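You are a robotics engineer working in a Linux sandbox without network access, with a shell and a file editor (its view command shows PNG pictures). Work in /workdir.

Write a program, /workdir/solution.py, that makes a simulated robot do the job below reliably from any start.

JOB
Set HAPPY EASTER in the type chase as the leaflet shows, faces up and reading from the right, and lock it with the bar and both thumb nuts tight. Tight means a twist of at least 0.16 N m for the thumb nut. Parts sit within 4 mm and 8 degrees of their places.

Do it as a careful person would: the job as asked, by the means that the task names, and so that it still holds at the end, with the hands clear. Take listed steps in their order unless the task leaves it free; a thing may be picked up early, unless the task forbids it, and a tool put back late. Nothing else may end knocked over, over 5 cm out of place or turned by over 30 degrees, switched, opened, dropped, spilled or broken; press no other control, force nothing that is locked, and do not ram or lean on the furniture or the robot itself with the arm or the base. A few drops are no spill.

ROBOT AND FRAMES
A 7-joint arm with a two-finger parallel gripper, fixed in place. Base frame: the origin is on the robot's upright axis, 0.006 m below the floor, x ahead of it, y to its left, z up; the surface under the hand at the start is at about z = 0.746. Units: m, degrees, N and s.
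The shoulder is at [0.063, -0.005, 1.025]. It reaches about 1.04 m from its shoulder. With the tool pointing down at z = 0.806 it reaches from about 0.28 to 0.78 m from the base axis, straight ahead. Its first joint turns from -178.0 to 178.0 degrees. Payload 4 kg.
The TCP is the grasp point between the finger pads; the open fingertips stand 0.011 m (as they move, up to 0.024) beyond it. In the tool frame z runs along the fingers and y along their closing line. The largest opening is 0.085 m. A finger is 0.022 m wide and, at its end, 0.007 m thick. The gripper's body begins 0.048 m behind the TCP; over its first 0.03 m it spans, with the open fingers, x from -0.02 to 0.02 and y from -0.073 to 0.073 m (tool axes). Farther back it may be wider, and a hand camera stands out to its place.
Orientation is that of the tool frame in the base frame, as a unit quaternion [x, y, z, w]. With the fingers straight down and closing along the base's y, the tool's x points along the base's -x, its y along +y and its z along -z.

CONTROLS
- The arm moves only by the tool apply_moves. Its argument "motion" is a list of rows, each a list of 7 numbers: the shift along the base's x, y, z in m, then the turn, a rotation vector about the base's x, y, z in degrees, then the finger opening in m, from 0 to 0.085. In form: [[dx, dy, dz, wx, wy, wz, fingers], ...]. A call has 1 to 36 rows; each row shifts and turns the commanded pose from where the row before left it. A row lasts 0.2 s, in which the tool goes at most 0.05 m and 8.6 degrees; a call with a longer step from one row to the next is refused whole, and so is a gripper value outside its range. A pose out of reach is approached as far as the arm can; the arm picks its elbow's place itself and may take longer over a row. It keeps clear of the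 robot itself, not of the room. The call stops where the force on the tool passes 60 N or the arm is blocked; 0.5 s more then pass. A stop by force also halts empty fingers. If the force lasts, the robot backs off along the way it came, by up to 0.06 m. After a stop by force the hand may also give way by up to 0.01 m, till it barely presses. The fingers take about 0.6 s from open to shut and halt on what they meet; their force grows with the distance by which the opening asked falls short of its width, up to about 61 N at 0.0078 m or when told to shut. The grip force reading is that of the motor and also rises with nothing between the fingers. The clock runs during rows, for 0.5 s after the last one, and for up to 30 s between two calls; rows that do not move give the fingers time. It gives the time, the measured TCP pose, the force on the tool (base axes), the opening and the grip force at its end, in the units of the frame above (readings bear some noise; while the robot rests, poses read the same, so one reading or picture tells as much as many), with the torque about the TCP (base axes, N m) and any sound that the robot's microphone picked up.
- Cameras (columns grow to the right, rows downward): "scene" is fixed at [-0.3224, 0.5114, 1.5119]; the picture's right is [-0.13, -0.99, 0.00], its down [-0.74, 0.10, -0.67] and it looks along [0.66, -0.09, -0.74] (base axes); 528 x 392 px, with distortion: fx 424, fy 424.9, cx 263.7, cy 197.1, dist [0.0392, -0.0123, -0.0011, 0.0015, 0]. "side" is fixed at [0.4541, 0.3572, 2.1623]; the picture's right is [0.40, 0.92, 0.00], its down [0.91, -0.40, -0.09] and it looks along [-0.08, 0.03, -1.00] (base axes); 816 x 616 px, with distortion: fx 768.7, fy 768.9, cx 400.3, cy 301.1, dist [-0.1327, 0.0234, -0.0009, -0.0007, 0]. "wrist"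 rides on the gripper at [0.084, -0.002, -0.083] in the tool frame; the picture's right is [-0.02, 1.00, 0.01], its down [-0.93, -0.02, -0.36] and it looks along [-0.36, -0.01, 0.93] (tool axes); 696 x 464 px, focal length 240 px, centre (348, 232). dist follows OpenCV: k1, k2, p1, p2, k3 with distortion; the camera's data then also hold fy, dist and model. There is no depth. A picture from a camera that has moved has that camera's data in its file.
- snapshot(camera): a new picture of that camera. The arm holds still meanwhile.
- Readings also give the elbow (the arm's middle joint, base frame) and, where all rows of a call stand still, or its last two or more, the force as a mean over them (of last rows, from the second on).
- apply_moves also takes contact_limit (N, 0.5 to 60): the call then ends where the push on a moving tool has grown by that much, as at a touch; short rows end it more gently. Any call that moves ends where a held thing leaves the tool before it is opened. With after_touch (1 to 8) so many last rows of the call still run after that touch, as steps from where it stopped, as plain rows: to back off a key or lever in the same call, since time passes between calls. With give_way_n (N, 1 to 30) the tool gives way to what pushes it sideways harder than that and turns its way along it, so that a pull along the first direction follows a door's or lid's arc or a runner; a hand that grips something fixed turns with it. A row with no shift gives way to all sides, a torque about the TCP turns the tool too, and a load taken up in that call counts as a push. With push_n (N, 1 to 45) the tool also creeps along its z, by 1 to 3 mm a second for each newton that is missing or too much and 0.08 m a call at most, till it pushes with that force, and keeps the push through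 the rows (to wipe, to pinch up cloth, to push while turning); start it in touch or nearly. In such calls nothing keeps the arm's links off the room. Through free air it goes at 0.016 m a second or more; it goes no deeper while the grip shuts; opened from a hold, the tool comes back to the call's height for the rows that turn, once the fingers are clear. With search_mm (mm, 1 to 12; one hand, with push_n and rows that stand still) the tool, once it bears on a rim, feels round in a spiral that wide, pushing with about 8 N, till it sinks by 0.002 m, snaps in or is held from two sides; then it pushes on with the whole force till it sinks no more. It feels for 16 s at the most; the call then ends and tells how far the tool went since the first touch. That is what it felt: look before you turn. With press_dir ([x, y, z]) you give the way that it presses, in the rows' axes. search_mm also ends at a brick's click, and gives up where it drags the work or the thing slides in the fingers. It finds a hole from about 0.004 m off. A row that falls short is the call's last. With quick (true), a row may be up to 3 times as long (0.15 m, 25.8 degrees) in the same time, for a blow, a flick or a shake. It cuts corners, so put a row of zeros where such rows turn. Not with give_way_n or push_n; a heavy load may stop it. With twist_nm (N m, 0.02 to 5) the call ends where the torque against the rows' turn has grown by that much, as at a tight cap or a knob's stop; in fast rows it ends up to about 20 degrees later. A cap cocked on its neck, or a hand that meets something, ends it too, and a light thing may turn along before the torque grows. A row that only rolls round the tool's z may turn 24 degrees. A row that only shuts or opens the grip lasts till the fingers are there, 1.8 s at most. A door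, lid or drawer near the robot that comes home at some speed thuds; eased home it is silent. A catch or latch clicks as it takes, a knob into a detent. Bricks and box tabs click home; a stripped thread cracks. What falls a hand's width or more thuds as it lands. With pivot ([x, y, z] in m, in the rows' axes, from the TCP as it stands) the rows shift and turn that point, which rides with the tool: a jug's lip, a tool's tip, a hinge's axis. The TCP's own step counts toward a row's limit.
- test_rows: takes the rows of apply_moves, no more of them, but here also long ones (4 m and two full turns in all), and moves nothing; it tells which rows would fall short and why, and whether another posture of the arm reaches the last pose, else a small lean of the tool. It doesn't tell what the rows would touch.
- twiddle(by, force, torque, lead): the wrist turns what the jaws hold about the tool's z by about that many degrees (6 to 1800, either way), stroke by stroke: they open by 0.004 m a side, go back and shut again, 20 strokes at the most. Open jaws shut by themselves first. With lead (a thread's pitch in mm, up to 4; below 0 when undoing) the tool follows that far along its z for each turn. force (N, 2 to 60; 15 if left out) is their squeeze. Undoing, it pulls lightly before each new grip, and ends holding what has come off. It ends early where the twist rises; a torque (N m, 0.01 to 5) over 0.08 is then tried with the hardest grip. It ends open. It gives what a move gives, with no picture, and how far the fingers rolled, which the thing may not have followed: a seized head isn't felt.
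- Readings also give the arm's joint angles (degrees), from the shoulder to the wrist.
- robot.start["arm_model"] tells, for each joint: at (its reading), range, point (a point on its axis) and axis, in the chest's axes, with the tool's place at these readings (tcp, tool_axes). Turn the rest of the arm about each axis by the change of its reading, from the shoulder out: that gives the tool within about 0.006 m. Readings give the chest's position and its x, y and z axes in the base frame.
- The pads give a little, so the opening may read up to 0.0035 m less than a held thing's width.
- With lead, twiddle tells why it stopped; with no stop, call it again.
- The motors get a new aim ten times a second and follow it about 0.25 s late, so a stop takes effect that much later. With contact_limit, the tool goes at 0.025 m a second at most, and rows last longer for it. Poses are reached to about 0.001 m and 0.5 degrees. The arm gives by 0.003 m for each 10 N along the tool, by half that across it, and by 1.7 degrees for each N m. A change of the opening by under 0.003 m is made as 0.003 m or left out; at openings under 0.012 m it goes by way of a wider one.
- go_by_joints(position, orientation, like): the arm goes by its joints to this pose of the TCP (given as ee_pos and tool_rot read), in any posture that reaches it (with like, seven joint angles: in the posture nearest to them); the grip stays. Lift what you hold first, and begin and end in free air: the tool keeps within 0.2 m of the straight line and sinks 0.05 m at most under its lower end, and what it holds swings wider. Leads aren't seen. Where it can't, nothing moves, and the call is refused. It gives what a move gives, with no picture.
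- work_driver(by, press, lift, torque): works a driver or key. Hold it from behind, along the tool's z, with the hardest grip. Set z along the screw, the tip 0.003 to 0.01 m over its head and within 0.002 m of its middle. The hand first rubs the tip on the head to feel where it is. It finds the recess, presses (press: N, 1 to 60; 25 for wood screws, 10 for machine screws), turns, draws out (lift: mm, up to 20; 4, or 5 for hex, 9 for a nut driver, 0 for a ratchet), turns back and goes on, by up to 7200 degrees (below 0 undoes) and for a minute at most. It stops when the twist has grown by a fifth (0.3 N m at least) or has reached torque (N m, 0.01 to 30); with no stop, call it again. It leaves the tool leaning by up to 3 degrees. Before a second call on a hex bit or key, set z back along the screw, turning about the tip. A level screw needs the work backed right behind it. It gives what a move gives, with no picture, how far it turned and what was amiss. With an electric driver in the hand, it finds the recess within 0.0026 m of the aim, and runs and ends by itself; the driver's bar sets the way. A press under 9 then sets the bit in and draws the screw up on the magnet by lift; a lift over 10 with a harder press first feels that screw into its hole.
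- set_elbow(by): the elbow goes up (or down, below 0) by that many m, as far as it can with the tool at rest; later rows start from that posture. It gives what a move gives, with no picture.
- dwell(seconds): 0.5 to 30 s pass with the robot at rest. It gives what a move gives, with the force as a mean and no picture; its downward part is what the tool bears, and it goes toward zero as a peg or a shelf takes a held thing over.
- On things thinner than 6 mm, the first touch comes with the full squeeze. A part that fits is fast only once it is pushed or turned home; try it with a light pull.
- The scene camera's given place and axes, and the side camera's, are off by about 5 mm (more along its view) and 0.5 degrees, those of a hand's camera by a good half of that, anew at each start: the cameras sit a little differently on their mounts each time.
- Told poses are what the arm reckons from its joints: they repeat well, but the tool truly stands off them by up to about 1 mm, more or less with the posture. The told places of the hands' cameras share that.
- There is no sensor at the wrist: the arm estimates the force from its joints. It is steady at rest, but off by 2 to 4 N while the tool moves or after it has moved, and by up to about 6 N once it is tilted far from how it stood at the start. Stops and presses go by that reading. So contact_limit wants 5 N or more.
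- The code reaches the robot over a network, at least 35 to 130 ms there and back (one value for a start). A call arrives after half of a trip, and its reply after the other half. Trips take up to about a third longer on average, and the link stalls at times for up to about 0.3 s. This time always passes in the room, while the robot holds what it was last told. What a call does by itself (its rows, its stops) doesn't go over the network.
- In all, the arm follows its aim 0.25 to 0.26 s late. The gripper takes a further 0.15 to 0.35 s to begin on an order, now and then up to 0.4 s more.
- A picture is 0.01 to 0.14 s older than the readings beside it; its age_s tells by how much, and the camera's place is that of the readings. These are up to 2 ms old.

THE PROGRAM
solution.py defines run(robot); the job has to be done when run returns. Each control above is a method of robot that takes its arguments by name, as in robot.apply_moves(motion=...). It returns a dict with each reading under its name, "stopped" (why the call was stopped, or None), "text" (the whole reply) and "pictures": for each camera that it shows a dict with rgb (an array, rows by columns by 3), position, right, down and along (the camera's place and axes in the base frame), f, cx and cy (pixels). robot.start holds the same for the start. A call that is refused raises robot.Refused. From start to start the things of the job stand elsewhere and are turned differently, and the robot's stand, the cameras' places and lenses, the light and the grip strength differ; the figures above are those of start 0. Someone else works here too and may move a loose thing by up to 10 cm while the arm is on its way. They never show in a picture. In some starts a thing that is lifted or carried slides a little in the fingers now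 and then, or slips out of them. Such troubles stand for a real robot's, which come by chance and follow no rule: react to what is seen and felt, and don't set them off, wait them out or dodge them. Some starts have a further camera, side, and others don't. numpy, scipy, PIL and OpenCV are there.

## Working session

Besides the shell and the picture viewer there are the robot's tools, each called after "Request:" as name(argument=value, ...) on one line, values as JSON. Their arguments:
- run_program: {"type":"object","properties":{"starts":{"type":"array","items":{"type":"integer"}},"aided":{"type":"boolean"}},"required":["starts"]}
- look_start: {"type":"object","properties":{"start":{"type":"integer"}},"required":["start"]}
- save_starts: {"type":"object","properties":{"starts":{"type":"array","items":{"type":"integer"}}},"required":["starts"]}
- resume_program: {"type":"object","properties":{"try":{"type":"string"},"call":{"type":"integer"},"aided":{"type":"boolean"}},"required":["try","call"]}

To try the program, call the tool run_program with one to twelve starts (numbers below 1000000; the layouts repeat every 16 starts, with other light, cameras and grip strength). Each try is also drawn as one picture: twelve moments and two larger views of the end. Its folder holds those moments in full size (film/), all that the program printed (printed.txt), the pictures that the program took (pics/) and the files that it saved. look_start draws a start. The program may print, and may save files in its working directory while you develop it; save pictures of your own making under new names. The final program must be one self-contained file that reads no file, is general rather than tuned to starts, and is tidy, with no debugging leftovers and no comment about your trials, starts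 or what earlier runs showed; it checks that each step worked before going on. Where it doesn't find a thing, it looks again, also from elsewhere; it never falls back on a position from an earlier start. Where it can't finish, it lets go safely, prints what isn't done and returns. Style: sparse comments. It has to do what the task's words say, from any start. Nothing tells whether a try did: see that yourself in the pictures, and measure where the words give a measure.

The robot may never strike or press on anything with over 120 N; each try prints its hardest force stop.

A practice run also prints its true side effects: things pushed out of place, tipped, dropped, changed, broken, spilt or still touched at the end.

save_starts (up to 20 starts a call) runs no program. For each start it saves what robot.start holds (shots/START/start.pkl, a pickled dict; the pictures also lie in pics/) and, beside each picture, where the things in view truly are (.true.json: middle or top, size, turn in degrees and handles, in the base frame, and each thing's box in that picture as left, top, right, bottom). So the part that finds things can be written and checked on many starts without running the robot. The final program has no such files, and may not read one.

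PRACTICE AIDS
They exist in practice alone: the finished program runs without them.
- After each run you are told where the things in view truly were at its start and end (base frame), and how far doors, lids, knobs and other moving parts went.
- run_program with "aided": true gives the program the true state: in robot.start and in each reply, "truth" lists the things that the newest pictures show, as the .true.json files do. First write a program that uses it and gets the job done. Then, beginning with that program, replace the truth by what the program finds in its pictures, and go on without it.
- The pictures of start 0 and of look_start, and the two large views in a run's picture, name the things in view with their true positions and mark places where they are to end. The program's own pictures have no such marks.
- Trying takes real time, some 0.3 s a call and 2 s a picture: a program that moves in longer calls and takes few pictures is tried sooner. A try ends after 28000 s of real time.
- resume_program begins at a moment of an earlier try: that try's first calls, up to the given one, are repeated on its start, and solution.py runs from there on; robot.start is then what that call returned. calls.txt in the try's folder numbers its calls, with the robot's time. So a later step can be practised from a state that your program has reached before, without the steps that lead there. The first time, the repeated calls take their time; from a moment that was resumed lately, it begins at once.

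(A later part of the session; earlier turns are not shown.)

```bash
cd /workdir && cat src/10_core.py src/20_view.py src/30_fit.py
```

```text
"""Set HAPPY EASTER in the type chase and lock it with the bar and both thumb nuts."""
import collections
import contextlib
import copy
import functools
import itertools

import cv2
import numpy as np
from scipy import ndimage
from scipy.spatial.transform import Rotation

MM = 0.001
X, Y, Z = np.eye(3)


class Mishap(Exception):
    """A step did not work."""


# ---------------------------------------------------------------- poses: 4 x 4, single or stacked

def unit(v):
    return v / (np.linalg.norm(v, axis=-1, keepdims=True) + 1e-20)


def dot(a, b):
    return np.sum(a * b, -1)


def wrap(angle):
    return (angle + 180) % 360 - 180


def bearing(v):
    return np.degrees(np.arctan2(v[..., 1], v[..., 0]))


def angle_between(a, b):
    return np.degrees(np.arccos(np.clip(dot(unit(a), unit(b)), -1, 1)))


def vector(*components):
    return np.stack(np.broadcast_arrays(*components), -1).astype(float)


def shift(*v):
    v = np.asarray(v[0]) if len(v) == 1 else vector(*v)
    T = np.zeros(v.shape[:-1] + (4, 4)) + np.eye(4)
    T[..., :3, 3] = v
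    return T


def turn(axis, degrees=1.0):
    v = np.asarray(axis, float) * np.asarray(degrees)[..., None]
    T = shift(v * 0)
    T[..., :3, :3] = Rotation.from_rotvec(v.reshape(-1, 3), degrees=True).as_matrix().reshape(v.shape + (3,))
    return T


def turning(a, b):
    """The shortest turn from one direction to another."""
    return turn(unit(np.cross(a + 1e-9 * X, b)), angle_between(a, b))


def about(point, T):
    return shift(point) @ T @ shift(-point)


def scaled(scale):
    return np.diag([*np.ones(3) * scale, 1])


def origin(T):
    return T[..., :3, 3]


def inverse(T):
    return np.linalg.inv(T)


def apply(T, points):
    moved = np.asarray(points) @ np.swapaxes(T[..., :3, :3], -1, -2)
    return moved + (origin(T) if np.ndim(points) == 1 else T[..., None, :3, 3])


def rotation_vector(a, b):
    """The turn from pose a to pose b, about the base's axes, in degrees."""
    return Rotation.from_matrix(b[..., :3, :3] @ np.swapaxes(a[..., :3, :3], -1, -2)).as_rotvec(degrees=True)


def nudged(T, step):
    """T shifted by step[:3] (mm) and turned in place by step[3:6] (degrees), in base axes."""
    out = shift(origin(T) + np.asarray(step[:3]) * MM)
    out[:3, :3] = cv2.Rodrigues(np.radians(step[3:6]))[0] @ T[:3, :3]
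    return out


def distance(a, b):
    return np.linalg.norm(origin(a) - origin(b), axis=-1)


def swing(a, b):
    return np.linalg.norm(rotation_vector(a, b), axis=-1)


def raised(T, height):
    return shift(0, 0, height) @ T


def lattice(*axes):
    return np.stack(np.meshgrid(*axes, indexing="ij"), -1).reshape(-1, len(axes))


def around(reach, step):
    return np.arange(-reach, reach + step / 2, step)


def span(x, y, z):
    """A box as its lowest and highest corner, from three ranges in mm."""
    return np.sort(np.transpose([x, y, z]), axis=0) * MM


def corners(box):
    return lattice(*box.T)


def surface(box, step):
    points = lattice(*(np.linspace(a, b, 2 + int((b - a) / step)) for a, b in box.T))
    return points[np.any((points == box[0]) | (points == box[1]), 1)]


# ---------------------------------------------------------------- the hand and its camera

OPEN = 0.085
PAD = 11 * MM


def fingertip(opening):
    """How far the fingertips stand beyond the TCP."""
    return np.sqrt(0.0572 ** 2 - (opening / 2 - 0.006) ** 2) - 0.0332


def hand_boxes(opening):
    """The fingers in eight boxes, then palm, wrist and camera, in the tool frame."""
    half, tip = opening / 2 / MM, fingertip(opening) / MM
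    finger = ((11, 7.5, -8, 0), (11, 11, -22, -8), (11, 16, -38, -22), (20, 31, -62, -37))
    reach = 62 + half / 4
    return [*(span((-x, x), (side * half, side * (half + y)), (tip + back, tip + front))
              for x, y, back, front in finger for side in (1, -1)),
            span((-20, 20), (-reach, reach), (-100, tip - 60)),
            span((-39, 39), (-43, 43), (-150, -62)),
            span((-46, 46), (-46, 46), (-350, -130)),
            span((40, 92), (-48, 48), (-215, -135)),
            span((40, 112), (-28, 28), (-125, -74))]


@functools.lru_cache(32)
def hand_points(opening, room=2 * MM):
    """Points all over the hand, with some room round the pads and more round the rest."""
    boxes = hand_boxes(opening)
    pads = [surface(box + np.outer([-1, 1], [room, room, 0]), 4 * MM) for box in boxes[:6]]
    rest = [surface(box + [[-5 * MM], [5 * MM]], 12 * MM if box[1, 2] > -0.1 else 20 * MM) for box in boxes[6:]]
    return np.vstack(pads + rest)


class View:
    """A picture with the pose of its camera (x right, y down, z along)."""

    def __init__(self, picture, hand=None, opening=OPEN, correction=np.eye(4)):
        self.rgb = np.ascontiguousarray(picture["rgb"], np.uint8)
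        self.f, self.centre = picture["f"], np.array([picture["cx"], picture["cy"]]) - 0.5
        self.told = shift(picture["position"])
        axes = np.transpose([picture["right"], picture["down"], picture["along"]])
        self.told[:3, :3] = Rotation.from_matrix(axes).as_matrix()
        self.hand, self.opening = hand, opening
        self.correct(correction)

    def correct(self, correction):
        self.pose = self.told @ correction
        self.eye = origin(self.pose)
        vars(self).pop("halved", None)
        self.free = np.ones(self.rgb.shape[:2], np.uint8)
        if self.hand is not None:
            margin = 9 if np.allclose(correction, np.eye(4)) else 2
            for box in hand_boxes(self.opening)[:8]:
                self.blank(self.free, apply(self.hand, np.maximum(corners(box), [-1, -1, -0.085])), margin)

    def grain(self):
        """Each pixel's edge direction as a doubled-angle vector, longer for a clearer edge."""
        smooth = cv2.GaussianBlur(tones(self.rgb), (0, 0), 0.9)
        u, v = (cv2.Sobel(smooth, cv2.CV_32F, a, 1 - a, scale=1 / 8) for a in (1, 0))
        doubled = np.dstack([(u * u - v * v).sum(2), 2 * (u * v).sum(2)])
        size = np.sqrt(np.linalg.norm(doubled, axis=2, keepdims=True))
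        return np.int8(127 * doubled / (size * size + 3 * size + 4))

    def blank(self, mask, points, margin):
        """Clear the outline of some points in a mask of the picture."""
        if np.min((points - self.eye) @ self.pose[:3, 2]) > 0.005:
            hull = cv2.convexHull(np.round(self.project(points)).astype(np.int32))
            cv2.fillConvexPoly(mask, hull, 0)
            cv2.polylines(mask, [hull], True, 0, 2 * margin)

    def without(self, parts, behind):
        """The picture's free area, less the parts that may hide another one."""
        mask = self.free.copy()
        depth = np.linalg.norm(behind.centre - self.eye) + behind.size[0] - behind.size[1]
        for part in parts:
            if np.linalg.norm(part.centre - self.eye) < depth + 0.01 and part.outline()[:, 2].max() > behind.centre[2] - 0.004:
                self.blank(mask, part.outline(), 1)
        return mask

    def project(self, points, pose=None):
        pose = self.pose if pose is None else pose
        local = (points - pose[:3, 3]) @ pose[:3, :3]
        return local[..., :2] / np.maximum(local[..., 2:], 1e-4) * self.f + self.centre

    def rays(self, pixels):
        flat = (np.asarray(pixels, float) - self.centre) / self.f
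        return flat @ self.pose[:3, :2].T + self.pose[:3, 2]

    def at_height(self, pixels, z):
        rays = self.rays(pixels)
        return self.eye + rays * ((z - self.eye[2]) / np.minimum(rays[..., 2], -1e-3))[..., None]

    def sees(self, points):
        return pick(self.free, self.project(points)) > 0

    def homography(self, plane):
        lens = np.array([[self.f, 0, self.centre[0]], [0, self.f, self.centre[1]], [0, 0, 1]])
        return lens @ (inverse(self.pose) @ plane)[:3, [0, 1, 3]]

    def rectified(self, image, plane, size, step, method=cv2.INTER_LINEAR):
        """The image on a square grid about a plane's origin: columns along its x, rows along its y."""
        corner = plane @ shift((X + Y) * (1 - size) / 2 * step)
        return warped(image, self.homography(corner) * [step, step, 1], (size, size), method)

    def halved(self):
        small = copy.copy(self)
        vars(small).pop("grain", None)
        small.rgb = cv2.resize(self.rgb, None, fx=0.5, fy=0.5, interpolation=cv2.INTER_AREA)
        small.free = cv2.resize(self.free, small.rgb.shape[1::-1], interpolation=cv2.INTER_NEAREST)
        small.f, small.centre = self.f / 2, (self.centre - 0.5) / 2
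        return small


def warped(image, homography, shape, method=cv2.INTER_LINEAR):
    return cv2.warpPerspective(image, homography, shape[1::-1], flags=method | cv2.WARP_INVERSE_MAP)


def disc(radius):
    return cv2.getStructuringElement(cv2.MORPH_ELLIPSE, (2 * radius + 1, 2 * radius + 1))


def pick(image, pixels):
    """The image's nearest values, and zero outside it."""
    u, v = np.moveaxis(np.round(np.clip(pixels, -1, 1e4)).astype(int), -1, 0)
    inside = (u >= 0) & (v >= 0) & (u < image.shape[1]) & (v < image.shape[0])
    values = image[v * inside, u * inside]
    return values * (inside if image.ndim == 2 else inside[..., None])


def tones(rgb):
    """Brightness, red against green, and yellow against blue."""
    return cv2.transform(rgb.astype(np.float32), np.array([[.35, .45, .2], [1.2, -1.2, 0], [.4, .4, -.8]]))


# ---------------------------------------------------------------- fitting shapes to edges

class Prism:
    """Closed outlines (mm, the inside on their left) drawn out between two heights."""

    def __init__(self, loops, low, high, dark=False, step=2.0):
        self.low, self.high, self.dark = low * MM, high * MM, dark
        rim, along, posts, before, after = [], [], [], [], []
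        for loop in loops:
            loop = np.array(loop, float)
            sides = np.roll(loop, -1, 0) - loop
            for corner, side, last in zip(loop, sides, np.roll(sides, 1, 0)):
                count = max(1, int(np.linalg.norm(side) / step + 0.3))
                rim += [corner + side * (i + 0.75) / (count + 0.5) for i in range(count)]
                along += [unit(side)] * count
                for z in np.arange(low + 2, high - 1.9, step):
                    posts.append([*corner, z])
                    before.append(unit(last))
                    after.append(unit(side))
        self.rim, self.along = np.array(rim) * MM, np.array(along)
        self.posts = np.reshape(posts, (-1, 3)) * MM
        self.before, self.after = np.reshape(before, (-1, 2)), np.reshape(after, (-1, 2))
        self.origin = np.min(loops[0], axis=0) - 1
        self.plan = np.zeros(np.int32(np.ptp(loops[0], axis=0) * 5 + 10)[::-1], np.uint8)
        cv2.fillPoly(self.plan, [np.int32(np.round((loop - self.origin) * 5)) for loop in loops], 1)

    def contains(self, points):
        inside = (points[..., 2] > self.low) & (points[..., 2] < self.high)
        inside[inside] = pick(self.plan, (points[inside][:, :2] / MM - self.origin) * 5) > 0
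        return inside

    def edges(self, eye):
        """Points on the edges that face an eye, their directions, and which way the open air lies."""
        def outward(along):
            return np.c_[along[:, 1], -along[:, 0], np.zeros(len(along))]

        count = len(self.rim)
        flat, side, up = np.c_[self.along, np.zeros(count)], outward(self.along), np.tile(Z, (count, 1))
        points = np.vstack([np.c_[self.rim, [self.high] * count], np.c_[self.rim, [self.low] * count], self.posts])
        along = np.vstack([flat, flat, np.tile(Z, (len(self.posts), 1))])
        first, second = np.vstack([side, side, outward(self.before)]), np.vstack([up, -up, outward(self.after)])
        sight = unit(eye - points)
        a, b = np.sum(first * sight, 1), np.sum(second * sight, 1)
        keep = a * b < 0
        if not self.dark and self.high - self.low > 5 * MM:
            keep |= (np.minimum(a, b) > 0.15) & (np.sum(first * second, 1) < 0.5)
        return points[keep], along[keep], unit(first + second)[keep]


def rectangle(x, y):
    return np.array([(-x, -y), (x, -y), (x, y), (-x, y)])


def circle(radius, x=0.0, count=24):
    angles = np.arange(count) * 2 * np.pi / count
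    return np.c_[x + radius * np.cos(angles), radius * np.sin(angles)]


SIGHT_STEPS = np.array([0.3, 1, 2, 3, 4.5, 6, 8, 11, 14, 18, 23, 29, 36, 45]) * MM


def visible_edges(shape, eye):
    found = [prism.edges(eye) for prism in shape]
    points, along, air = (np.vstack(column) for column in zip(*found))
    dark = np.concatenate([[prism.dark] * len(edges[0]) for prism, edges in zip(shape, found)]) > 0
    lines = (points + air * 0.4 * MM)[:, None] + unit(eye - points)[:, None] * SIGHT_STEPS[:, None]
    lines[..., 2] += np.where(air[:, 2:] < 0, 0.3 * MM, 0)
    clear = ~np.any([prism.contains(lines).any(1) for prism in shape], 0)
    return points[clear], along[clear], air[clear], dark[clear]


def nearest_edges(image, pixels, normals, dark, reach):
    """Offset along each normal to the best edge within reach, and that edge's strength."""
    steps = np.arange(-reach - 1.5, reach + 1.6, 0.5)
    sideways = normals[:, ::-1] * [1, -1]
    profile = 0
    for side in (-1.2, 0, 1.2):
        grid = (pixels + side * sideways)[:, None] + normals[:, None] * steps[:, None]
        profile += tones(cv2.remap(image, np.float32(grid), None, cv2.INTER_LINEAR, borderMode=cv2.BORDER_REPLICATE))
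    slope = (profile[:, 3:] - profile[:, :-3]) / 4.5
    steps = (steps[3:] + steps[:-3]) / 2
    strength = np.linalg.norm(slope, axis=2) * np.where(dark[:, None] & (slope[..., 0] < 0), 0.05, 1)
    left, middle, right = strength[:, :-2], strength[:, 1:-1], strength[:, 2:]
    peak = (middle >= left) & (middle > right)
    best = np.argmax(peak * np.sqrt(middle) * np.exp(-(steps[1:-1] / reach) ** 2), 1)
    left, middle, right, peak = (a[np.arange(len(best)), best] for a in (left, middle, right, peak))
    fraction = np.clip((right - left) / np.maximum(4 * middle - 2 * left - 2 * right, 1e-6), -1, 1)
    return steps[best + 1] + 0.5 * fraction, middle * peak


def fit_edges(sightings, spread, reaches):
    """Fit parameters of known spread so that shapes lie on the pictures' edges.

    A sighting is (shape, view, mask, place); place(parameters, view) gives the shape's and the camera's pose.
    Returns the parameters, the share of edge points that found an edge, and their number.
    """
    spread = np.array(spread, float)
    state, free = np.zeros(len(spread)), np.flatnonzero(spread)
    share, count = 0.0, 0
    for reach in reaches:
        rows, offsets, strengths = [], [], []
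        for shape, view, mask, place in sightings:
            def pixels_of(points, state):
                pose, camera = place(state, view)
                return view.project(apply(pose, points), camera)

            pose, camera = place(state, view)
            points, along, air, dark = visible_edges(shape, apply(inverse(pose), camera[:3, 3]))
            pixels = pixels_of(points, state)
            seen = pick(mask[4:-4, 4:-4], pixels - 4) > 0
            if seen.sum() < 6:
                continue
            points, along, air, dark, pixels = (a[seen] for a in (points, along, air, dark, pixels))
            normals = unit(pixels_of(points + along * MM, state) - pixels)[:, ::-1] * [1, -1]
            normals[np.sum(normals * (pixels_of(points + air * MM, state) - pixels), 1) < 0] *= -1
            offset, strength = nearest_edges(view.rgb, pixels, normals, dark, reach)
            moved = [pixels_of(points, state + 0.01 * step) - pixels for step in np.diag(spread)[free]]
            rows.append(np.sum(np.array(moved) * normals, 2).T * 100)
            offsets.append(offset)
            strengths.append(strength)
        if not rows:
            return state, 0.0, 0
        rows, offsets, strengths = np.vstack(rows), np.concatenate(offsets), np.concatenate(strengths)
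        step = np.zeros(len(free))
        for width in (reach, reach / 2, reach / 4, reach / 4):
            weight = strengths ** 2 / (strengths ** 2 + 16) / (1 + ((offsets - rows @ step) / width) ** 2) ** 2
            weighted = rows.T * weight / max(1, reach / 2) ** 2
            step = np.linalg.solve(weighted @ rows + np.eye(len(free)), weighted @ offsets - state[free] / spread[free])
        state[free] += step * spread[free]
        hit = (np.abs(offsets - rows @ step) < 0.8) & (strengths > 2.5)
        share, count = hit.mean(), hit.sum()
    return state, share, count


def edge_scores(shape, pose, offsets, view):
    """How well the shape lies on edges, from -1 to 1, for each of many shifts of its pose."""
    points, along, _, _ = visible_edges(shape, apply(inverse(pose), view.eye))
    points, ahead = apply(pose, points), apply(pose, points + along * MM)
    u, v = unit(view.project(ahead) - view.project(points)).T
    pixels = view.project(points + offsets[:, None])
    match = np.sum(pick(view.grain, pixels) * np.c_[v * v - u * u, -2 * u * v], 2)
    return np.sum(match * pick(view.free, pixels), 1) / (127 * len(points) + 1)
```

```bash
cd /workdir && cat src/40_parts.py src/50_arm.py
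```

```text
# ---------------------------------------------------------------- the parts, in mm at scale 1

DEPTH, SHOULDER, TYPE_HIGH = 24.0, 20.8, 23.3
WIDTHS = {"daisy": 15.45, "egg": 18.0, "H": 20.25, "A": 20.25, "P": 18.0, "Y": 19.6, "E": 16.85, "S": 16.6,
          "T": 19.0, "R": 19.6, "B": 18.0, "N": 20.25}
SIZES = {"chase": (230.4, 95.2, 23.0), "bar": (222.0, 24.0, 12.0), "nut": (22.6, 22.6, 20.0),
         "block": (20.0, 20.0, 20.0), **{kind: (width, DEPTH, TYPE_HIGH) for kind, width in WIDTHS.items()}}
STUD_X, STUD_TOP, BAR_TOP, NUT_NECK = 100.0, 23.0, 12.0, 9.5
WALL_X, WALL_Y, WALL_TOP = 64.8, 37.3, 9.0
PLATE, BOARD = 5.9, 8.0

# The leaflet's rows, each from the right, with the side of the bar that it stands on.
ROWS = ((1, ("daisy", "H", "A", "P", "P", "Y", "daisy")), (-1, ("E", "A", "S", "T", "E", "R", "egg")))

# Outlines of the faces as x y pairs in tenths of a mm; a bar begins a hole.
FACES = {
    "daisy": "37 -21 56 -19 65 -8 65 8 56 19 37 21 45 39 39 52 25 60 11 58 0 43 -11 58 -25 60 -39 52 -45 39 -37 21 "
             "-56 19 -65 8 -65 -8 -56 -19 -37 -22 -45 -39 -39 -52 -25 -60 -11 -58 0 -43 11 -58 25 -60 39 -52 45 -39 "
             "| 6 -10 -6 -10 -12 0 -6 10 6 10 12 0",
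    "egg": "-16 95 -37 80 -57 48 -69 10 -71 -25 -63 -60 -42 -86 -15 -96 15 -96 42 -86 63 -60 71 -25 69 10 57 48 "
           "37 80 16 95 | -35 -29 -49 -25 -49 -11 -35 -7 -27 -18 | 4 -29 -10 -25 -10 -11 4 -7 12 -18 | 43 -29 "
           "29 -25 29 -11 43 -7 51 -18",
    "H": "-21 20 -21 52 -8 52 -8 94 -89 94 -89 52 -75 52 -75 -52 -89 -52 -89 -94 -8 -94 -8 -52 -21 -52 -21 -20 "
         "21 -20 21 -52 8 -52 8 -94 89 -94 89 -52 75 -52 75 52 89 52 89 94 8 94 8 52 21 52 21 20",
    "A": "-90 -93 2 -93 2 -52 -14 -52 -10 -32 30 -32 34 -52 18 -52 18 -93 90 -93 90 -51 76 -51 48 53 64 53 64 93 "
         "-36 93 -74 -51 -90 -51 | -2 -3 10 49 24 -3",
    "P": "-20 -93 76 -93 76 -52 62 -52 62 52 76 52 76 93 -14 93 -41 89 -62 75 -74 54 -76 31 -69 4 -51 -16 -23 -26 "
         "9 -26 9 -52 -20 -52 | 9 55 9 13 -12 14 -22 25 -22 43 -12 54",
    "Y": "-57 -92 54 -92 54 -50 25 -50 25 -12 70 54 86 54 86 92 -5 92 -5 54 4 54 -13 30 -30 54 -18 54 -18 92 -85 92 "
         "-85 54 -71 54 -28 -12 -28 -50 -57 -50",
    "E": "-71 -93 71 -93 71 -51 57 -51 57 51 71 51 71 93 -70 93 -70 20 -39 20 -33 53 3 53 3 22 -23 22 -23 -19 3 -19 "
         "3 -53 -33 -53 -40 -14 -71 -14",
    "S": "-68 32 -30 32 -20 51 -1 60 15 55 16 40 0 31 -23 25 -43 15 -59 1 -68 -19 -71 -40 -66 -61 -53 -78 -35 -90 "
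         "-13 -94 9 -93 27 -86 40 -77 45 -92 71 -92 71 -29 30 -29 22 -52 2 -61 -14 -56 -16 -41 0 -32 24 -25 44 -17 "
         "59 -1 68 19 70 40 65 62 53 79 34 90 12 94 -5 93 -22 87 -34 76 -41 90 -68 90",
    "T": "-56 -93 56 -93 56 -52 27 -52 27 53 45 53 51 18 82 18 82 93 -82 93 -82 18 -51 18 -45 53 -27 53 -27 -52 "
         "-56 -52",
    "R": "-86 -94 -42 -94 -24 -84 -16 -66 -8 -32 0 -20 18 -18 18 -52 4 -52 4 -94 86 -94 86 -52 70 -52 70 52 86 52 "
         "86 94 -12 94 -44 88 -64 70 -70 46 -62 20 -40 2 -56 -12 -66 -50 -86 -52 | 18 54 18 18 -6 20 -16 30 -16 44 "
         "-6 54",
    "B": "-32 92 -65 73 -76 43 -71 18 -58 1 -72 -16 -78 -42 -65 -75 -32 -93 78 -94 78 -53 62 -53 62 52 78 52 78 94 "
         "| 9 55 9 19 -12 19 -23 38 -12 55 | 9 -15 9 -54 -15 -54 -27 -34 -15 -15",
    "N": "-90 53 -73 53 -73 -94 -15 -94 39 10 39 -52 23 -52 23 -94 89 -94 89 -52 73 -52 73 54 89 54 89 94 13 94 "
         "-41 -9 -41 53 -25 53 -25 94 -90 94",
}


@functools.lru_cache(None)
def face_loops(kind):
    return [np.array(loop.split(), float).reshape(-1, 2) / 10 for loop in FACES[kind].split("|")]


@functools.lru_cache(None)
def shape_of(kind):
    """A part's prisms. Its origin is in the middle of its foot; the chase's is on top of its plate."""
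    x, y, z = np.array(SIZES[kind]) / [2, 2, 1]
    if kind == "chase":
        half = np.array([(WALL_X, WALL_Y), (WALL_X, 12.7), (76.5, 12.7), (76.5, 46.6)])
        wall = np.vstack([half, half[::-1] * [-1, 1]])
        return [Prism([rectangle(x, y)], -0.2, 0, step=4),
                *(Prism([wall * side], 0, WALL_TOP, dark=True, step=3) for side in (1, -1))]
    if kind == "bar":
        holes = [circle(3.8, side * STUD_X, 12)[::-1] for side in (1, -1)]
        return [Prism([rectangle(x, y), *holes], 0, z, step=3)]
    if kind == "nut":
        return [Prism([circle(x), circle(3.25, 0, 12)[::-1]], NUT_NECK, z), Prism([circle(7)], 0, NUT_NECK)]
    if kind == "block":
        return [Prism([rectangle(x, y)], 0, z)]
    return [Prism([rectangle(x, y)], 0, SHOULDER), Prism(face_loops(kind), SHOULDER, z, dark=True)]


class Part:
    def __init__(self, kind, pose, scale):
        self.kind, self.pose, self.scale = kind, pose, scale
        self.shape = shape_of(kind)
        self.size = np.array(SIZES[kind]) * MM * scale
        self.box = self.size * [[-0.5, -0.5, 0], [0.5, 0.5, 1]]
        self.share = 0.0

    @property
    def centre(self):
        return apply(self.pose, self.box.mean(0))

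    @property
    def tilt(self):
        return angle_between(self.pose[:3, 2], Z)

    def outline(self):
        return apply(self.pose, corners(self.box))

    def rim(self):
        """Points in the part's frame on which it can rest."""
        if self.kind != "nut":
            return corners(self.box)
        return np.vstack([vector(*prism.rim.T, z) for prism in self.shape for z in (prism.low, prism.high)]) * self.scale

    def boxes(self):
        if self.kind != "chase":
            return [self.box]
        quarter = (span((0, 116), (0, 48), (-1, 0)), span((0, 77), (WALL_Y, 47), (0, WALL_TOP)),
                   span((WALL_X, 77), (12, 47), (0, WALL_TOP)), span((STUD_X - 3, STUD_X + 3), (0, 3), (0, STUD_TOP)))
        return [box * signs * self.scale for box in quarter for signs in lattice((1, -1), (1, -1), [1])]

    def at(self, pose):
        return Part(self.kind, pose, self.scale)

    def turned(self, degrees):
        return self.at(self.pose @ turn(Z, degrees))

    def levelled(self):
        """This part tipped onto its nearest face."""
        slopes = self.pose[2, :3]
        up = self.pose[:3, abs(slopes).argmax()] * np.sign(slopes[abs(slopes).argmax()])
        return self.at(about(self.centre, turning(up, Z)) @ self.pose)

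    def fitted(self, views, spread, reaches=(5, 3, 2, 1.5), hidden_by=(), axes=np.eye(4)):
        """This part moved onto its edges; spread is the doubt in its shift (mm), turn (degrees) and size (%)."""
        def changed(state):
            scale = self.scale * (1 + state[6:] / 100) if len(state) > 6 else self.scale
            step = (state[:6].reshape(2, 3) @ axes[:3, :3].T).ravel()
            return nudged(middle, step) @ shift(-self.box.mean(0) * scale / self.scale), scale

        def place(state, view):
            pose, scale = changed(state)
            return pose @ scaled(scale), view.pose

        middle = self.pose @ shift(self.box.mean(0))
        sightings = [(self.shape, view, view.without(hidden_by, self), place) for view in views]
        state, share, count = fit_edges(sightings, spread, reaches)
        part = Part(self.kind, *changed(state))
        part.share = share * min(1, count / 25)
        return part

    def slid(self, views, offsets):
        """This part at the one of many shifts that puts it best on edges."""
        scores = np.mean([edge_scores(self.shape, self.pose @ scaled(self.scale), offsets, view) for view in views], 0)
        part = self.at(shift(offsets[scores.argmax()]) @ self.pose)
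        part.share = scores.max()
        return part


def best_of(parts, count=1):
    return sorted(parts, key=lambda part: -part.share)[:count]


# ---------------------------------------------------------------- the arm

ROOT = np.array([0.06, 0.0, 1.025])
UPPER_ARM, FOREARM, HAND_LENGTH = 0.4208, 0.3143, 0.3095
LEFTMOST = 103  # farther left, the forearm meets the mast on the robot's stand
DOWN = turn(X, 180)


def posture(poses):
    """With the elbow on top: the wrist's distance from the shoulder, and the last three joint angles."""
    arm = origin(poses) - HAND_LENGTH * poses[..., :3, 2] - ROOT
    stretch = np.linalg.norm(arm, axis=-1, keepdims=True)
    side = unit(np.cross(Z, arm))
    out = (UPPER_ARM ** 2 - FOREARM ** 2 + stretch ** 2) / (2 * stretch)
    elbow = unit(arm) * out + np.cross(unit(arm), side) * np.sqrt(np.maximum(UPPER_ARM ** 2 - out ** 2, 0))
    hinge = np.cross(arm - elbow, poses[..., :3, 2])
    roll = bearing(vector(-dot(hinge, poses[..., :3, 1]), dot(hinge, poses[..., :3, 0])))
    return stretch[..., 0], angle_between(hinge, side), angle_between(arm - elbow, poses[..., :3, 2]), roll


def reachable(poses):
    stretch, swivel, bend, roll = posture(poses)
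    return ((stretch > 0.262) & (stretch < 0.718) & (swivel < 85) & (bend > 8) & (bend < 108) & (abs(roll) < 168)
            & (bearing(apply(poses, -HAND_LENGTH * Z) - ROOT) < LEFTMOST))


def from_stance(stance):
    """A hand pose from azimuth, radius and height, its twist, and its lean outward and to the left."""
    azimuth, radius, z, twist, outward, left = np.moveaxis(np.asarray(stance, float), -1, 0)
    return (shift(*ROOT[:2], z) @ turn(Z, azimuth) @ shift(radius, 0, 0) @ turn(vector(left, -outward, 0))
            @ turn(Z, twist) @ DOWN)


def to_stance(pose):
    azimuth = bearing(origin(pose) - ROOT)
    local = turn(Z, -azimuth) @ shift(*-ROOT[:2], 0) @ pose
    lean = unit(local[..., :2, 2]) * angle_between(local[..., :3, 2], -Z)[..., None]
    twist = bearing((turn(vector(-lean[..., 1], lean[..., 0], 0)) @ local)[..., :3, 0])
    roll = posture(pose)[3]
    return vector(azimuth, local[..., 0, 3], local[..., 2, 3], roll + wrap(twist - roll), lean[..., 0], lean[..., 1])


def effort(a, b):
    """About how many rows it takes from one stance to another."""
    change = b - a
    way = np.linalg.norm(change[..., :3] * vector(np.radians(np.maximum(a, b)[..., 1]), 1, 1), axis=-1)
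    spin = np.hypot(change[..., 0] + change[..., 3], np.linalg.norm(change[..., 4:], axis=-1))
    return np.maximum(way / 0.045, spin / 8)


def gap(a, b):
    return np.r_[(origin(b) - origin(a)) / MM, rotation_vector(a, b)]


def straight(a, b, step=0.049):
    count = 1 + int(max(distance(a, b) / step, swing(a, b) / 8.4))
    return [nudged(a, gap(a, b) * (i + 1) / count) for i in range(count)]


class Arm:
    def __init__(self, robot):
        self.robot, self.opening, self.correction = robot, OPEN, np.eye(4)
        self.note(robot.start, afresh=True)
        self.sample = self.look()
        self.mount = inverse(self.pose) @ self.sample.told

    def note(self, reply, afresh=False):
        self.pose = shift(reply["ee_pos"])
        self.pose[:3, :3] = Rotation.from_quat(reply["tool_rot"]).as_matrix()
        self.stance, roll = to_stance(self.pose), reply["joint angles"][6]
        self.stance[3] = roll + wrap(self.stance[3] - roll)
        self.width, self.twist = reply["width"], reply["wrist_torque"][2]
        if afresh or reply["stopped"]:
            self.aim, self.readings = self.pose, 0
        return reply

    def follow(self, poses, rest=0, **options):
        """Go through some poses; returns why the arm stopped early, if it did."""
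        poses = np.array([self.aim, *(p for a, b in zip([self.aim, *poses], poses) for p in straight(a, b))])
        steps = np.c_[np.diff(origin(poses), axis=0), rotation_vector(poses[:-1], poses[1:])].round(6).tolist()
        rows = [step + [self.opening] for step in steps + [[0.0] * 6] * rest]
        self.aim = poses[-1]
        for first in range(0, len(rows), 36):
            reply = self.note(self.robot.apply_moves(motion=rows[first:first + 36], **options))
            if reply["stopped"]:
                return reply["stopped"]
            if "out of reach" in reply["text"]:
                self.note(reply, afresh=True)
                return "a pose is out of reach"
        return None

    def go(self, poses, rest=1, **options):
        """A move through free air. Where such moves end tells where the commanded pose lies."""
        stopped = self.follow(poses, rest, **options)
        if stopped:
            raise Mishap(stopped)
        self.readings = 1 if distance(self.aim, self.pose) > 2 * MM or swing(self.aim, self.pose) > 1.5 else self.readings + 1
        self.aim = nudged(self.aim, gap(self.aim, self.pose) / min(self.readings, 4))
        if distance(self.pose, poses[-1]) > 10 * MM or swing(self.pose, poses[-1]) > 5:
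            raise Mishap("the arm fell short of a pose")

    def square_up(self, stance):
        """Go to a stance high in the air, with the elbow on top."""
        pose = from_stance(stance)
        try:
            self.note(self.robot.go_by_joints(position=origin(pose).tolist(), like=[stance[0], 10, 0, 85, 0, 80, stance[3]],
                                              orientation=Rotation.from_matrix(pose[:3, :3]).as_quat().tolist()), afresh=True)
        except self.robot.Refused:
            self.sweep(stance)

    def sweep(self, stance):
        self.go(from_stance(np.linspace(self.stance, stance, 2 + int(effort(self.stance, stance)))[1:]), rest=2)

    def glide(self, pose, step=0.015, **options):
        self.go(straight(self.aim, pose, step), **options)

    def feel(self, *poses):
        """Go slowly through some poses; returns whether something was touched on the way."""
        steps = [p for a, b in zip([self.aim, *poses], poses) for p in straight(a, b, 3 * MM)]
        return self.follow(steps, contact_limit=7) is not None

    def fingers(self, opening):
        self.opening = float(np.clip(opening, 0, OPEN))
        self.follow([self.aim], rest=2)

    def look(self):
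        picture = self.robot.snapshot(camera="wrist")["pictures"]["wrist"]
        return View(picture, self.pose, self.width, self.correction)
```

```bash
cd /workdir && cat src/60_map.py src/65_terrain.py src/70_find.py
```

```text
# ---------------------------------------------------------------- maps of the table, on a grid about the shoulder

CELL, GRID = 2 * MM, 1101


def cell_of(points):
    return (points[..., :2] - ROOT[:2]) / CELL + GRID // 2


def point_of(cells, z):
    return vector(*((np.asarray(cells) - GRID // 2) * CELL + ROOT[:2]).T, z)


def level(z):
    return shift(*ROOT[:2], z)


def overlaid(view, other, image, z):
    """An image from another view, as this one would see it if it all lay at one height."""
    return warped(image, other.homography(level(z)) @ inverse(view.homography(level(z))), view.free.shape)


def matched_heights(view, others):
    """For each pixel the height at which the other views match it, and infinity where they don't."""
    def mean(image):
        return cv2.blur(image, (5, 5))

    grey, *greys = (np.ascontiguousarray(tones(v.rgb)[..., 0]) for v in [view, *others])
    masks = [cv2.erode(other.free, disc(3), borderValue=0) for other in others]
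    middle = mean(grey)
    variance = mean(grey * grey) - middle ** 2 + 8
    levels = view.eye[2] - 1 / np.arange(0.8, 7.5, 0.07)
    scores = []
    for z in levels:
        total, count = 0, 0
        for other, image, mask in zip(others, greys, masks):
            image, seen = overlaid(view, other, image, z), overlaid(view, other, mask, z)
            centre = mean(image)
            likeness = (mean(grey * image) - middle * centre) / np.sqrt(variance * (mean(image * image) - centre ** 2 + 8))
            total, count = total + np.maximum(likeness, 0.2) * seen, count + seen
        scores.append(cv2.blur(total / np.maximum(count, 2), (3, 3)))
    scores = np.array(scores)
    best = np.clip(scores.argmax(0), 1, len(levels) - 2)
    below, peak, above = (np.take_along_axis(scores, best[None] + i, 0)[0] for i in (-1, 0, 1))
    best = best + np.clip((above - below) / np.maximum(4 * peak - 2 * below - 2 * above, 1e-6), -1, 1)
    return np.float32(np.where((peak > 0.66) & (view.free > 0), np.interp(best, np.arange(len(levels)), levels), np.inf))


def looks_flat(view, others, z):
    own, agree, count = tones(view.rgb), 0, 0
    for other in others:
        seen = overlaid(view, other, other.free, z).astype(int)
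        difference = np.linalg.norm(own - tones(overlaid(view, other, other.rgb, z)), axis=2)
        agree, count = agree + seen * (cv2.blur(difference, (3, 3)) < 8 + 0.12 * own[..., 0]), count + seen
    return (agree >= 2) & (agree >= 0.6 * count)


def measure_clutter(views):
    """The table's height, and a map of how far things rise over it."""
    views = [view.halved for view in views]
    nearby = [sorted(views, key=lambda other: distance(view.pose, other.pose))[1:] for view in views]
    matched = [matched_heights(view, others[:4]) for view, others in zip(views, nearby)]
    counts, edges = np.histogram(matched, np.arange(0.6, 0.9, MM))
    table = edges[np.argmax(ndimage.gaussian_filter1d(counts * 1.0, 3))]
    depths = [np.float32(np.where(np.isinf(z) & looks_flat(view, others[:10], table), table, z))
              for view, others, z in zip(views, nearby, matched)]
    size = GRID // 3
    rise, standing = np.zeros((size, size), np.float32), True
    for height in np.arange(0.03, 0.34, 0.008):
        seen, passed, hits = np.zeros((3, size, size), int)
        for view, depth in zip(views, depths):
            z = view.rectified(np.where(view.free, depth + 1, 0), level(table + height), size, 3 * CELL, cv2.INTER_NEAREST)
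            seen += z > 0
            passed += (z > 0) & (z - 1 < table + height - 0.012)
            hits += abs(z - 1 - table - height) < 0.007
        standing &= ((seen >= 3) | (height > 0.1)) & (passed <= 0.12 * seen)
        rise[standing | ((hits >= 3) & (hits > passed))] = height
    return table, cv2.resize(rise, (GRID, GRID), interpolation=cv2.INTER_NEAREST)


def mosaic(views, z):
    """The colours at one height, as seen from above."""
    total = 0
    for view in views:
        steep = -unit(view.rays(np.moveaxis(np.indices(view.free.shape)[::-1], 0, 2)))[..., 2]
        weight = cv2.erode(view.free, disc(6)) * np.maximum(steep - 0.45, 0) ** 2
        total += view.rectified(np.float32(np.dstack([view.rgb * weight[..., None], weight])), level(z), GRID, CELL)
    return total[..., :3] / (total[..., 3:] + 1e-6)


def stamp(image, points, value, grow=0):
    """Raise a map to a value under the outline of some points, grown by some cells."""
    hull = cv2.convexHull(np.int32(np.round(np.clip(cell_of(points), 0, GRID - 1))))
    (x0, y0), (x1, y1) = np.maximum(hull.min(0)[0] - grow, 0), hull.max(0)[0] + grow + 1
    patch = image[y0:y1, x0:x1]
    mask = cv2.dilate(cv2.fillConvexPoly(np.zeros(patch.shape, np.uint8), np.int32(hull - (x0, y0)), 1), disc(grow)) > 0
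    patch[mask] = np.maximum(patch[mask], value)
    return image


def footprints(parts, grow):
    image = np.zeros((GRID, GRID), np.uint8)
    for part in parts:
        stamp(image, part.outline(), 1, grow)
    return image > 0


def range_from(point):
    return np.linalg.norm(np.moveaxis(np.indices((GRID, GRID))[::-1], 0, 2) - cell_of(point), axis=2) * CELL


def clearance(heights, poses, points):
    """For each pose, how far some points that ride with it stay above a map."""
    gaps = [np.zeros(0)]
    for first in range(0, len(poses), 200):
        moved = apply(np.asarray(poses[first:first + 200]), points)
        gaps.append(np.min(moved[..., 2] - pick(heights, cell_of(moved)), 1))
    return np.concatenate(gaps)


def route(start, goal, heights, points):
    """Hand poses from one stance to another: as low and direct as keeps some points of the hand above a map."""
    plans = []
    for lift, radius, early in itertools.product((0, 0.006, 0.014, 0.025, 0.045, 0.08, 0.13, 0.2, 0.3),
                                                 (None, 0.62, 0.54, 0.46, 0.38, 0.32), (None, True, False)):
        stops = np.array([start, start, start, start, goal, goal, goal, goal])
        stops[1:-1, 2] = max(start[2], goal[2]) + lift
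        if radius:
            stops[2:-2, 1] = radius
        if early is not None:
            stops[3:5, 3:] = (goal if early else start)[3:]
        plans.append((effort(stops[:-1], stops[1:]).sum() + 150 * lift, stops))
    for _, stops in sorted(plans, key=lambda plan: plan[0]):
        legs = [np.linspace(a, b, 2 + int(effort(a, b)))[1:] for a, b in zip(stops[1:-2], stops[2:-1]) if np.any(a != b)]
        way = np.vstack([stops[1], *legs])
        poses = from_stance(np.vstack([way, (way[1:] + way[:-1]) / 2]))
        stretch, swivel, bend, _ = posture(poses[1:])
        if (np.all((stretch > 0.252) & (stretch < 0.728) & (bend < 114) & (swivel < 100))
                and clearance(heights, poses, points[::7]).min() > 0 and clearance(heights, poses, points).min() > 0):
            return from_stance(np.vstack([way[int(way[0, 2] == start[2]):], goal]))
    raise Mishap("there is no clear way for the hand")


class Terrain:
    """The table with its mat and boards, and whatever else stands on it."""

    def __init__(self, table, rise):
        self.table, self.rise = table, rise
        self.mat, self.boards = np.zeros((2, GRID, GRID), np.uint8)

    def map_ground(self, colours, chase, parts):
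        near, shades = range_from(chase.centre), tones(100 * np.log(colours + 40))
        beside = footprints([chase], 25) & ~footprints([chase], 10)
        mat = np.linalg.norm((shades - np.median(shades[beside], 0)) * [0.3, 1, 1], axis=2) < 16
        self.mat = cv2.medianBlur(np.uint8(mat & (near < 0.33)), 7)
        warmth = colours[..., 0] - colours[..., 2] + 0.3 * colours[..., 1]
        plain, wood = np.percentile(warmth[(near < 0.42) & (self.mat == 0) & (self.rise < 0.03)], [15, 85])
        boards = np.uint8((warmth > (plain + wood) / 2) & ~footprints([chase, *parts], 2))
        closed = cv2.morphologyEx(cv2.morphologyEx(boards, cv2.MORPH_OPEN, disc(3)), cv2.MORPH_CLOSE, disc(10))
        self.boards = closed & cv2.dilate(cv2.erode(closed, disc(12)), disc(18))

    def account_for(self, part):
        self.rise[footprints([part], 12) & (self.rise < 0.06)] = 0

    def heights(self, parts):
        tall = cv2.dilate(np.float32((self.rise > 0.06) * (self.rise + 0.012)), disc(6))
        heights = np.float32(self.table + np.max([self.rise, tall, cv2.dilate(self.boards, disc(1)) * BOARD * MM], 0))
        for points in (apply(part.pose, corners(box)) for part in parts for box in part.boxes()):
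            stamp(heights, points, points[:, 2].max())
        return heights

    def free_places(self, parts):
        """Points on the mat, and how much room there is round each."""
        room = cv2.distanceTransform(self.mat * (~footprints(parts, 2) & (self.rise < 0.03)), cv2.DIST_L2, 3) * CELL
        room[abs(range_from(ROOT) - 0.49) > 0.15] = 0
        cells, rooms = [], []
        while room.max() > 0.02 and len(cells) < 12:
            cells.append(np.int32(np.unravel_index(room.argmax(), room.shape)[::-1]))
            rooms.append(room.max())
            cv2.circle(room, cells[-1], 20, 0, -1)
        if not cells:
            raise Mishap("there is no free place on the mat")
        return point_of(cells, self.table), np.array(rooms)


# ---------------------------------------------------------------- finding parts in pictures

def peaks(image, radius, least):
    """Cells of the local maxima, highest first."""
    rows, columns = np.nonzero((image >= cv2.dilate(image, np.ones((2 * radius + 1,) * 2))) & (image > least))
    return np.c_[columns, rows][np.argsort(-image[rows, columns])]


def pattern_poses(image, pattern, z, count):
    """Where on a map a pattern of weights, given in mm, fits best."""
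    cells = np.moveaxis(np.meshgrid(around(130, CELL / MM), around(130, CELL / MM)), 0, 2)
    best, turns = np.zeros((2, *image.shape), np.float32)
    for yaw in range(0, 180, 4):
        inside, outside = pattern(*np.moveaxis(abs(cells @ turn(Z, yaw)[:2, :2]), 2, 0))
        score = cv2.filter2D(image, -1, inside / inside.sum() - outside / outside.sum())
        turns[score > best] = yaw
        best = np.maximum(best, score)
    return [shift(point_of(cell, z)) @ turn(Z, pick(turns, cell)) for cell in peaks(best, 6, 0.01)[:count]]


def views_on(point, views, count):
    seeing = [view for view in views if view.sees(point + corners(span(*[(-12, 12)] * 3))).all()]
    return sorted(seeing, key=lambda view: np.linalg.norm(view.eye - point))[:count]


def find_chase(views, table):
    def pattern(x, y):
        walls = (x < 75) & (y < 45) & ((y > 36) | (x > 63) & (y > 12))
        return walls, (y < 44) & (x > 82) & (x < 106) | (y < 32) & (x < 58)

    found, colours = [], mosaic(views, table + 0.012)
    dark_strips = cv2.morphologyEx(np.log(colours[..., 1] + 30), cv2.MORPH_BLACKHAT, disc(6))
    for pose in pattern_poses(dark_strips, pattern, table + PLATE * MM, 6):
        near = views_on(origin(pose), views, 8)
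        found.append(Part("chase", pose, 1.0).fitted(near, [4, 4, 10, 0, 0, 3, 5], (6, 5, 4, 3, 2, 2)))
    if not found or best_of(found)[0].share < 0.35:
        return None
    chase = best_of(found)[0]
    label = lattice(around(25, 2), [-42], [WALL_TOP]) * MM * chase.scale
    redness = tones(colours)[..., 1]
    return chase.at(max((chase.pose, chase.pose @ turn(Z, 180)), key=lambda p: pick(redness, cell_of(apply(p, label))).sum()))


def find_bar(views, table, scale):
    def pattern(x, y):
        return (x < 108 * scale) & (y < 9), (x < 128 * scale) & (y < 30) & ((y > 18) | (x > 117 * scale))

    colours = mosaic(views, table + 0.016)
    red_strips = cv2.morphologyEx(np.log((colours[..., 0] + 20) / (colours[..., 1] + 20)), cv2.MORPH_TOPHAT, disc(10))
    for pose in pattern_poses(np.minimum(red_strips, 0.15), pattern, table + 4 * MM, 4):
        near = views_on(origin(pose), views, 8)
        offsets = lattice(around(10, 2.5), around(8, 2), around(6, 3)) * MM @ pose[:3, :3].T
        if near:
            guesses = [Part("bar", pose @ turn(Z, yaw), scale).slid(near, offsets) for yaw in around(3, 1.5)]
            bar = best_of(guesses)[0].fitted(near, [4, 4, 4, 6, 4, 2], (6, 5, 4, 3, 2, 1.5))
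            if bar.share > 0.66:
                return bar
    return None


def standing_out(colours, reach):
    """How much each place differs from every line through it."""
    layers, low, high = tones(100 * np.log(colours + 40)), -np.inf, np.inf
    for end in np.int32(np.round(circle(reach)[:12])):
        line = cv2.line(0 * disc(reach), reach - end, reach + end, 1)
        low = np.maximum(low, cv2.morphologyEx(layers, cv2.MORPH_OPEN, line | line[::-1, ::-1]))
        high = np.minimum(high, cv2.morphologyEx(layers, cv2.MORPH_CLOSE, line | line[::-1, ::-1]))
    return np.sqrt(np.linalg.norm(high - low, axis=2))


def small_things(views, levels):
    """A map of small things with their tops at some heights, in plain surroundings."""
    odd = np.max([standing_out(colours, 4) + 0.6 * standing_out(colours, 12) for colours in (mosaic(views, z) for z in levels)], 0)
    return cv2.GaussianBlur(odd, (0, 0), 3) - cv2.medianBlur(np.uint8(np.minimum(20 * odd, 255)), 61) / np.float32(8)


@functools.lru_cache(None)
def face_templates():
    """Every face at every ten degrees in 1 mm pixels: its name, its pattern and its extent."""
    names, patterns, masks = list(itertools.product(FACES, range(0, 360, 10))), [], []
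    for kind, yaw in names:
        def drawn(loops):
            canvas = np.zeros((31 * 8, 31 * 8), np.float32)
            cv2.fillPoly(canvas, [np.int32(loop @ turn(Z, -yaw)[:2, :2] * 8 + 124) for loop in loops], 1)
            return cv2.GaussianBlur(cv2.resize(canvas, (31, 31), interpolation=cv2.INTER_AREA), (0, 0), 0.6).ravel()

        dark, mask = drawn(face_loops(kind)), drawn([rectangle(WIDTHS[kind] / 2, DEPTH / 2)]) > 0.5
        patterns.append(unit((dark[mask].mean() - dark) * mask))
        masks.append(mask)
    return names, np.float32(patterns).T, np.float32(masks).T


def face_guesses(middle, normal, view, scale):
    """Blocks whose face may be the one that looks along a normal near a point."""
    names, patterns, masks = face_templates()
    step = MM * float(np.mean(scale))
    plane = shift(middle + normal * 11 * MM) @ turning(Z, normal)
    patch = cv2.resize(view.rectified(view.rgb, plane, 2 * 55, step / 2), (55, 55), interpolation=cv2.INTER_AREA)
    patch = np.log(np.float32(patch[..., 0]) + 20)
    windows = np.lib.stride_tricks.sliding_window_view(patch - patch.mean(), (31, 31)).reshape(-1, 31 * 31)
    spread = windows ** 2 @ masks - (windows @ masks) ** 2 / masks.sum(0)
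    scores = windows @ patterns / np.sqrt(np.maximum(spread, 0) + 2)
    best = scores.max(0).reshape(len(FACES), -1)
    best = (best * (best >= np.roll(best, 1, 1)) * (best >= np.roll(best, -1, 1))).ravel()
    for i in np.argsort(-best)[:8]:
        row, column = divmod(scores[:, i].argmax(), 25)
        pose = plane @ shift(vector(column - 12, row - 12, -TYPE_HIGH) * step) @ turn(Z, names[i][1])
        guess = Part(names[i][0], pose, scale)
        guess.share = best[i]
        yield guess, view


def face_likeness(block, view):
    """The part of the block's pattern of dark and light that the picture's colours bear out."""
    plane = block.pose @ scaled(block.scale) @ shift(0, 0, TYPE_HIGH * MM)
    eye = apply(inverse(plane), view.eye)
    relief = eye[:2] / max(eye[2], 0.02) * (TYPE_HIGH - SHOULDER)
    dark, extent = np.zeros((2, 360, 360), np.float32)
    for depth in np.linspace(0, 1, 6):
        cv2.fillPoly(dark, [np.int32((loop + relief * depth) * 10 + 180) for loop in face_loops(block.kind)], 1)
    cv2.fillPoly(extent, [np.int32((rectangle(WIDTHS[block.kind] / 2 - 0.5, 11.3) + relief) * 10 + 180)], 1)
    dark, extent = (cv2.resize(a, (120, 120), interpolation=cv2.INTER_AREA) for a in (dark, extent))
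    inside = (extent > 0.5) & (view.rectified(view.free, plane, 120, 0.3 * MM) > 0)
    if inside.sum() < 1500:
        return 0.0
    wanted = cv2.GaussianBlur(dark, (0, 0), 0.6 * np.linalg.norm(eye) / view.f / (0.3 * MM))[inside]
    colours = view.rectified(view.rgb, plane, 120, 0.3 * MM)[inside] + 10.0
    terms = np.c_[np.log(colours), colours / 100, np.ones(len(wanted))]
    left = wanted - terms @ np.linalg.lstsq(terms, wanted, rcond=None)[0]
    return (1 - left.var() / wanted.var()) * (np.cov(wanted, colours[:, 0])[0, 1] < 0)


def turned_round(block, view):
    """For a face that is nearly the same upside down: 0 if it stands as supposed, 1 if the other way round."""
    face = block.shape[1]
    place = block.pose @ scaled(block.scale) @ shift(0, 0, face.high)
    rim, out = np.pad([face.rim, face.along[:, ::-1] * [1, -1]], ((0, 0), (0, 0), (0, 1)))
    pixels = view.project(apply(place, rim))
    normals = view.project(apply(place, rim + out * MM)) - pixels
    offsets, strengths = nearest_edges(view.rgb, pixels, unit(normals), np.ones(len(rim), bool), 3)
    other = [cv2.pointPolygonTest(np.float32(-face_loops(block.kind)[0]), point / MM, True) for point in face.rim]
    terms = np.c_[other, out[:, :2], np.cross(rim, out)[:, 2], dot(rim, out), np.ones(len(rim))] * strengths[:, None]
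    return np.linalg.lstsq(terms, offsets * strengths / np.linalg.norm(normals, axis=1), rcond=None)[0][0]


def facing(views, point, normal):
    """The views that see a face well, the best first."""
    scores = [(dot(unit(view.eye - point), normal), np.linalg.norm(view.eye - point), view) for view in views]
    return [view for square, far, view in sorted(scores, key=lambda s: -s[0] ** 3 / s[1]) if square > 0.52]


def settled(part, views, others):
    """The part fitted once more, as lying level if it nearly does."""
    if swing(part.pose, part.levelled().pose) > 5:
        return part
    return part.levelled().fitted(views, [1, 1, 1, 0, 0, 2], (3, 2, 1.5), others)


def read_block(middle, normals, views, scale, others):
    """Matches for a block near a point, with its face along one of some normals."""
    guesses = [guess for normal in normals for view in facing(views, middle, normal)[:1]
               for guess in face_guesses(middle, normal, view, scale)]
    for guess, view in sorted(guesses, key=lambda g: -g[0].share)[:6 + len(normals) // 3]:
        sight = unit(apply(guess.pose, guess.size * Z) - view.eye)
        lean = 4 if len(normals) == 1 else 12
        block = guess.slid(views, np.outer(around(14, 1) * MM, sight))
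        block = settled(block.fitted(views, [2, 2, 2, lean, lean, 6], (5, 4, 3, 2, 1.5), others), views, others)
        likeness = [face_likeness(block, v) for v in facing(views, block.centre, block.pose[:3, 2])[:2]]
        block.share = (block.share + 2 * np.mean(likeness or [0])) / 3
        yield block


def search_body(middle, bodies, spread, views, others):
    """The best match near a point among some plain bodies, each turned in its own way."""
    offsets = lattice(around(10, 2), around(10, 2), around(7.5, 2.5)) * MM
    small = [view.halved for view in views]
    guesses = [body.at(shift(middle - body.centre) @ body.pose).slid(small, offsets) for body in bodies]
    return best_of([guess.fitted(views, spread, (6, 5, 4, 3, 2, 1.5), others) for guess in best_of(guesses, 4)])[0]


def read_nut(middle, views, scale, others):
    ways = [turn(X, 0), turn(X, 180), *(turn(Z, range(0, 360, 20)) @ turn(X, 90))]
    nut = search_body(middle, [Part("nut", way, scale) for way in ways], [2, 2, 2, 8, 8, 8], views, others)
    return settled(nut, views, others)


def read_plain_block(middle, views, scale, others):
    """The best match for a block whose face is not in sight."""
    sizes = np.array([(DEPTH, SHOULDER, 18), (18, SHOULDER, DEPTH), (18, DEPTH, TYPE_HIGH)]) / SIZES["block"] * scale
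    bodies = [Part("block", way, size) for size in sizes for way in turn(Z, range(0, 180, 10))]
    return search_body(middle, bodies, [2, 2, 2, 0, 0, 6, 6, 6, 6], views, others)


def found_again(part, views, spread, others, axes=np.eye(4)):
    """The part fitted anew, or None if the pictures don't show it there."""
    seen = part.fitted(views, spread, (6, 4, 3, 2, 1.5), others, axes)
    if part.size[0] > 0.1:
        along = seen.slid(views, np.outer(around(110, 1) * MM, seen.pose[:3, 0]))
        seen = best_of([seen, along.fitted(views, spread, (3, 2, 1.5), others, axes)])[0]
    showing = facing(views, seen.centre, seen.pose[:3, 2]) if part.kind in FACES else []
    likeness = max([face_likeness(seen, view) for view in showing] or [1])
    return seen if seen.share > 0.42 and likeness > 0.4 else None
```

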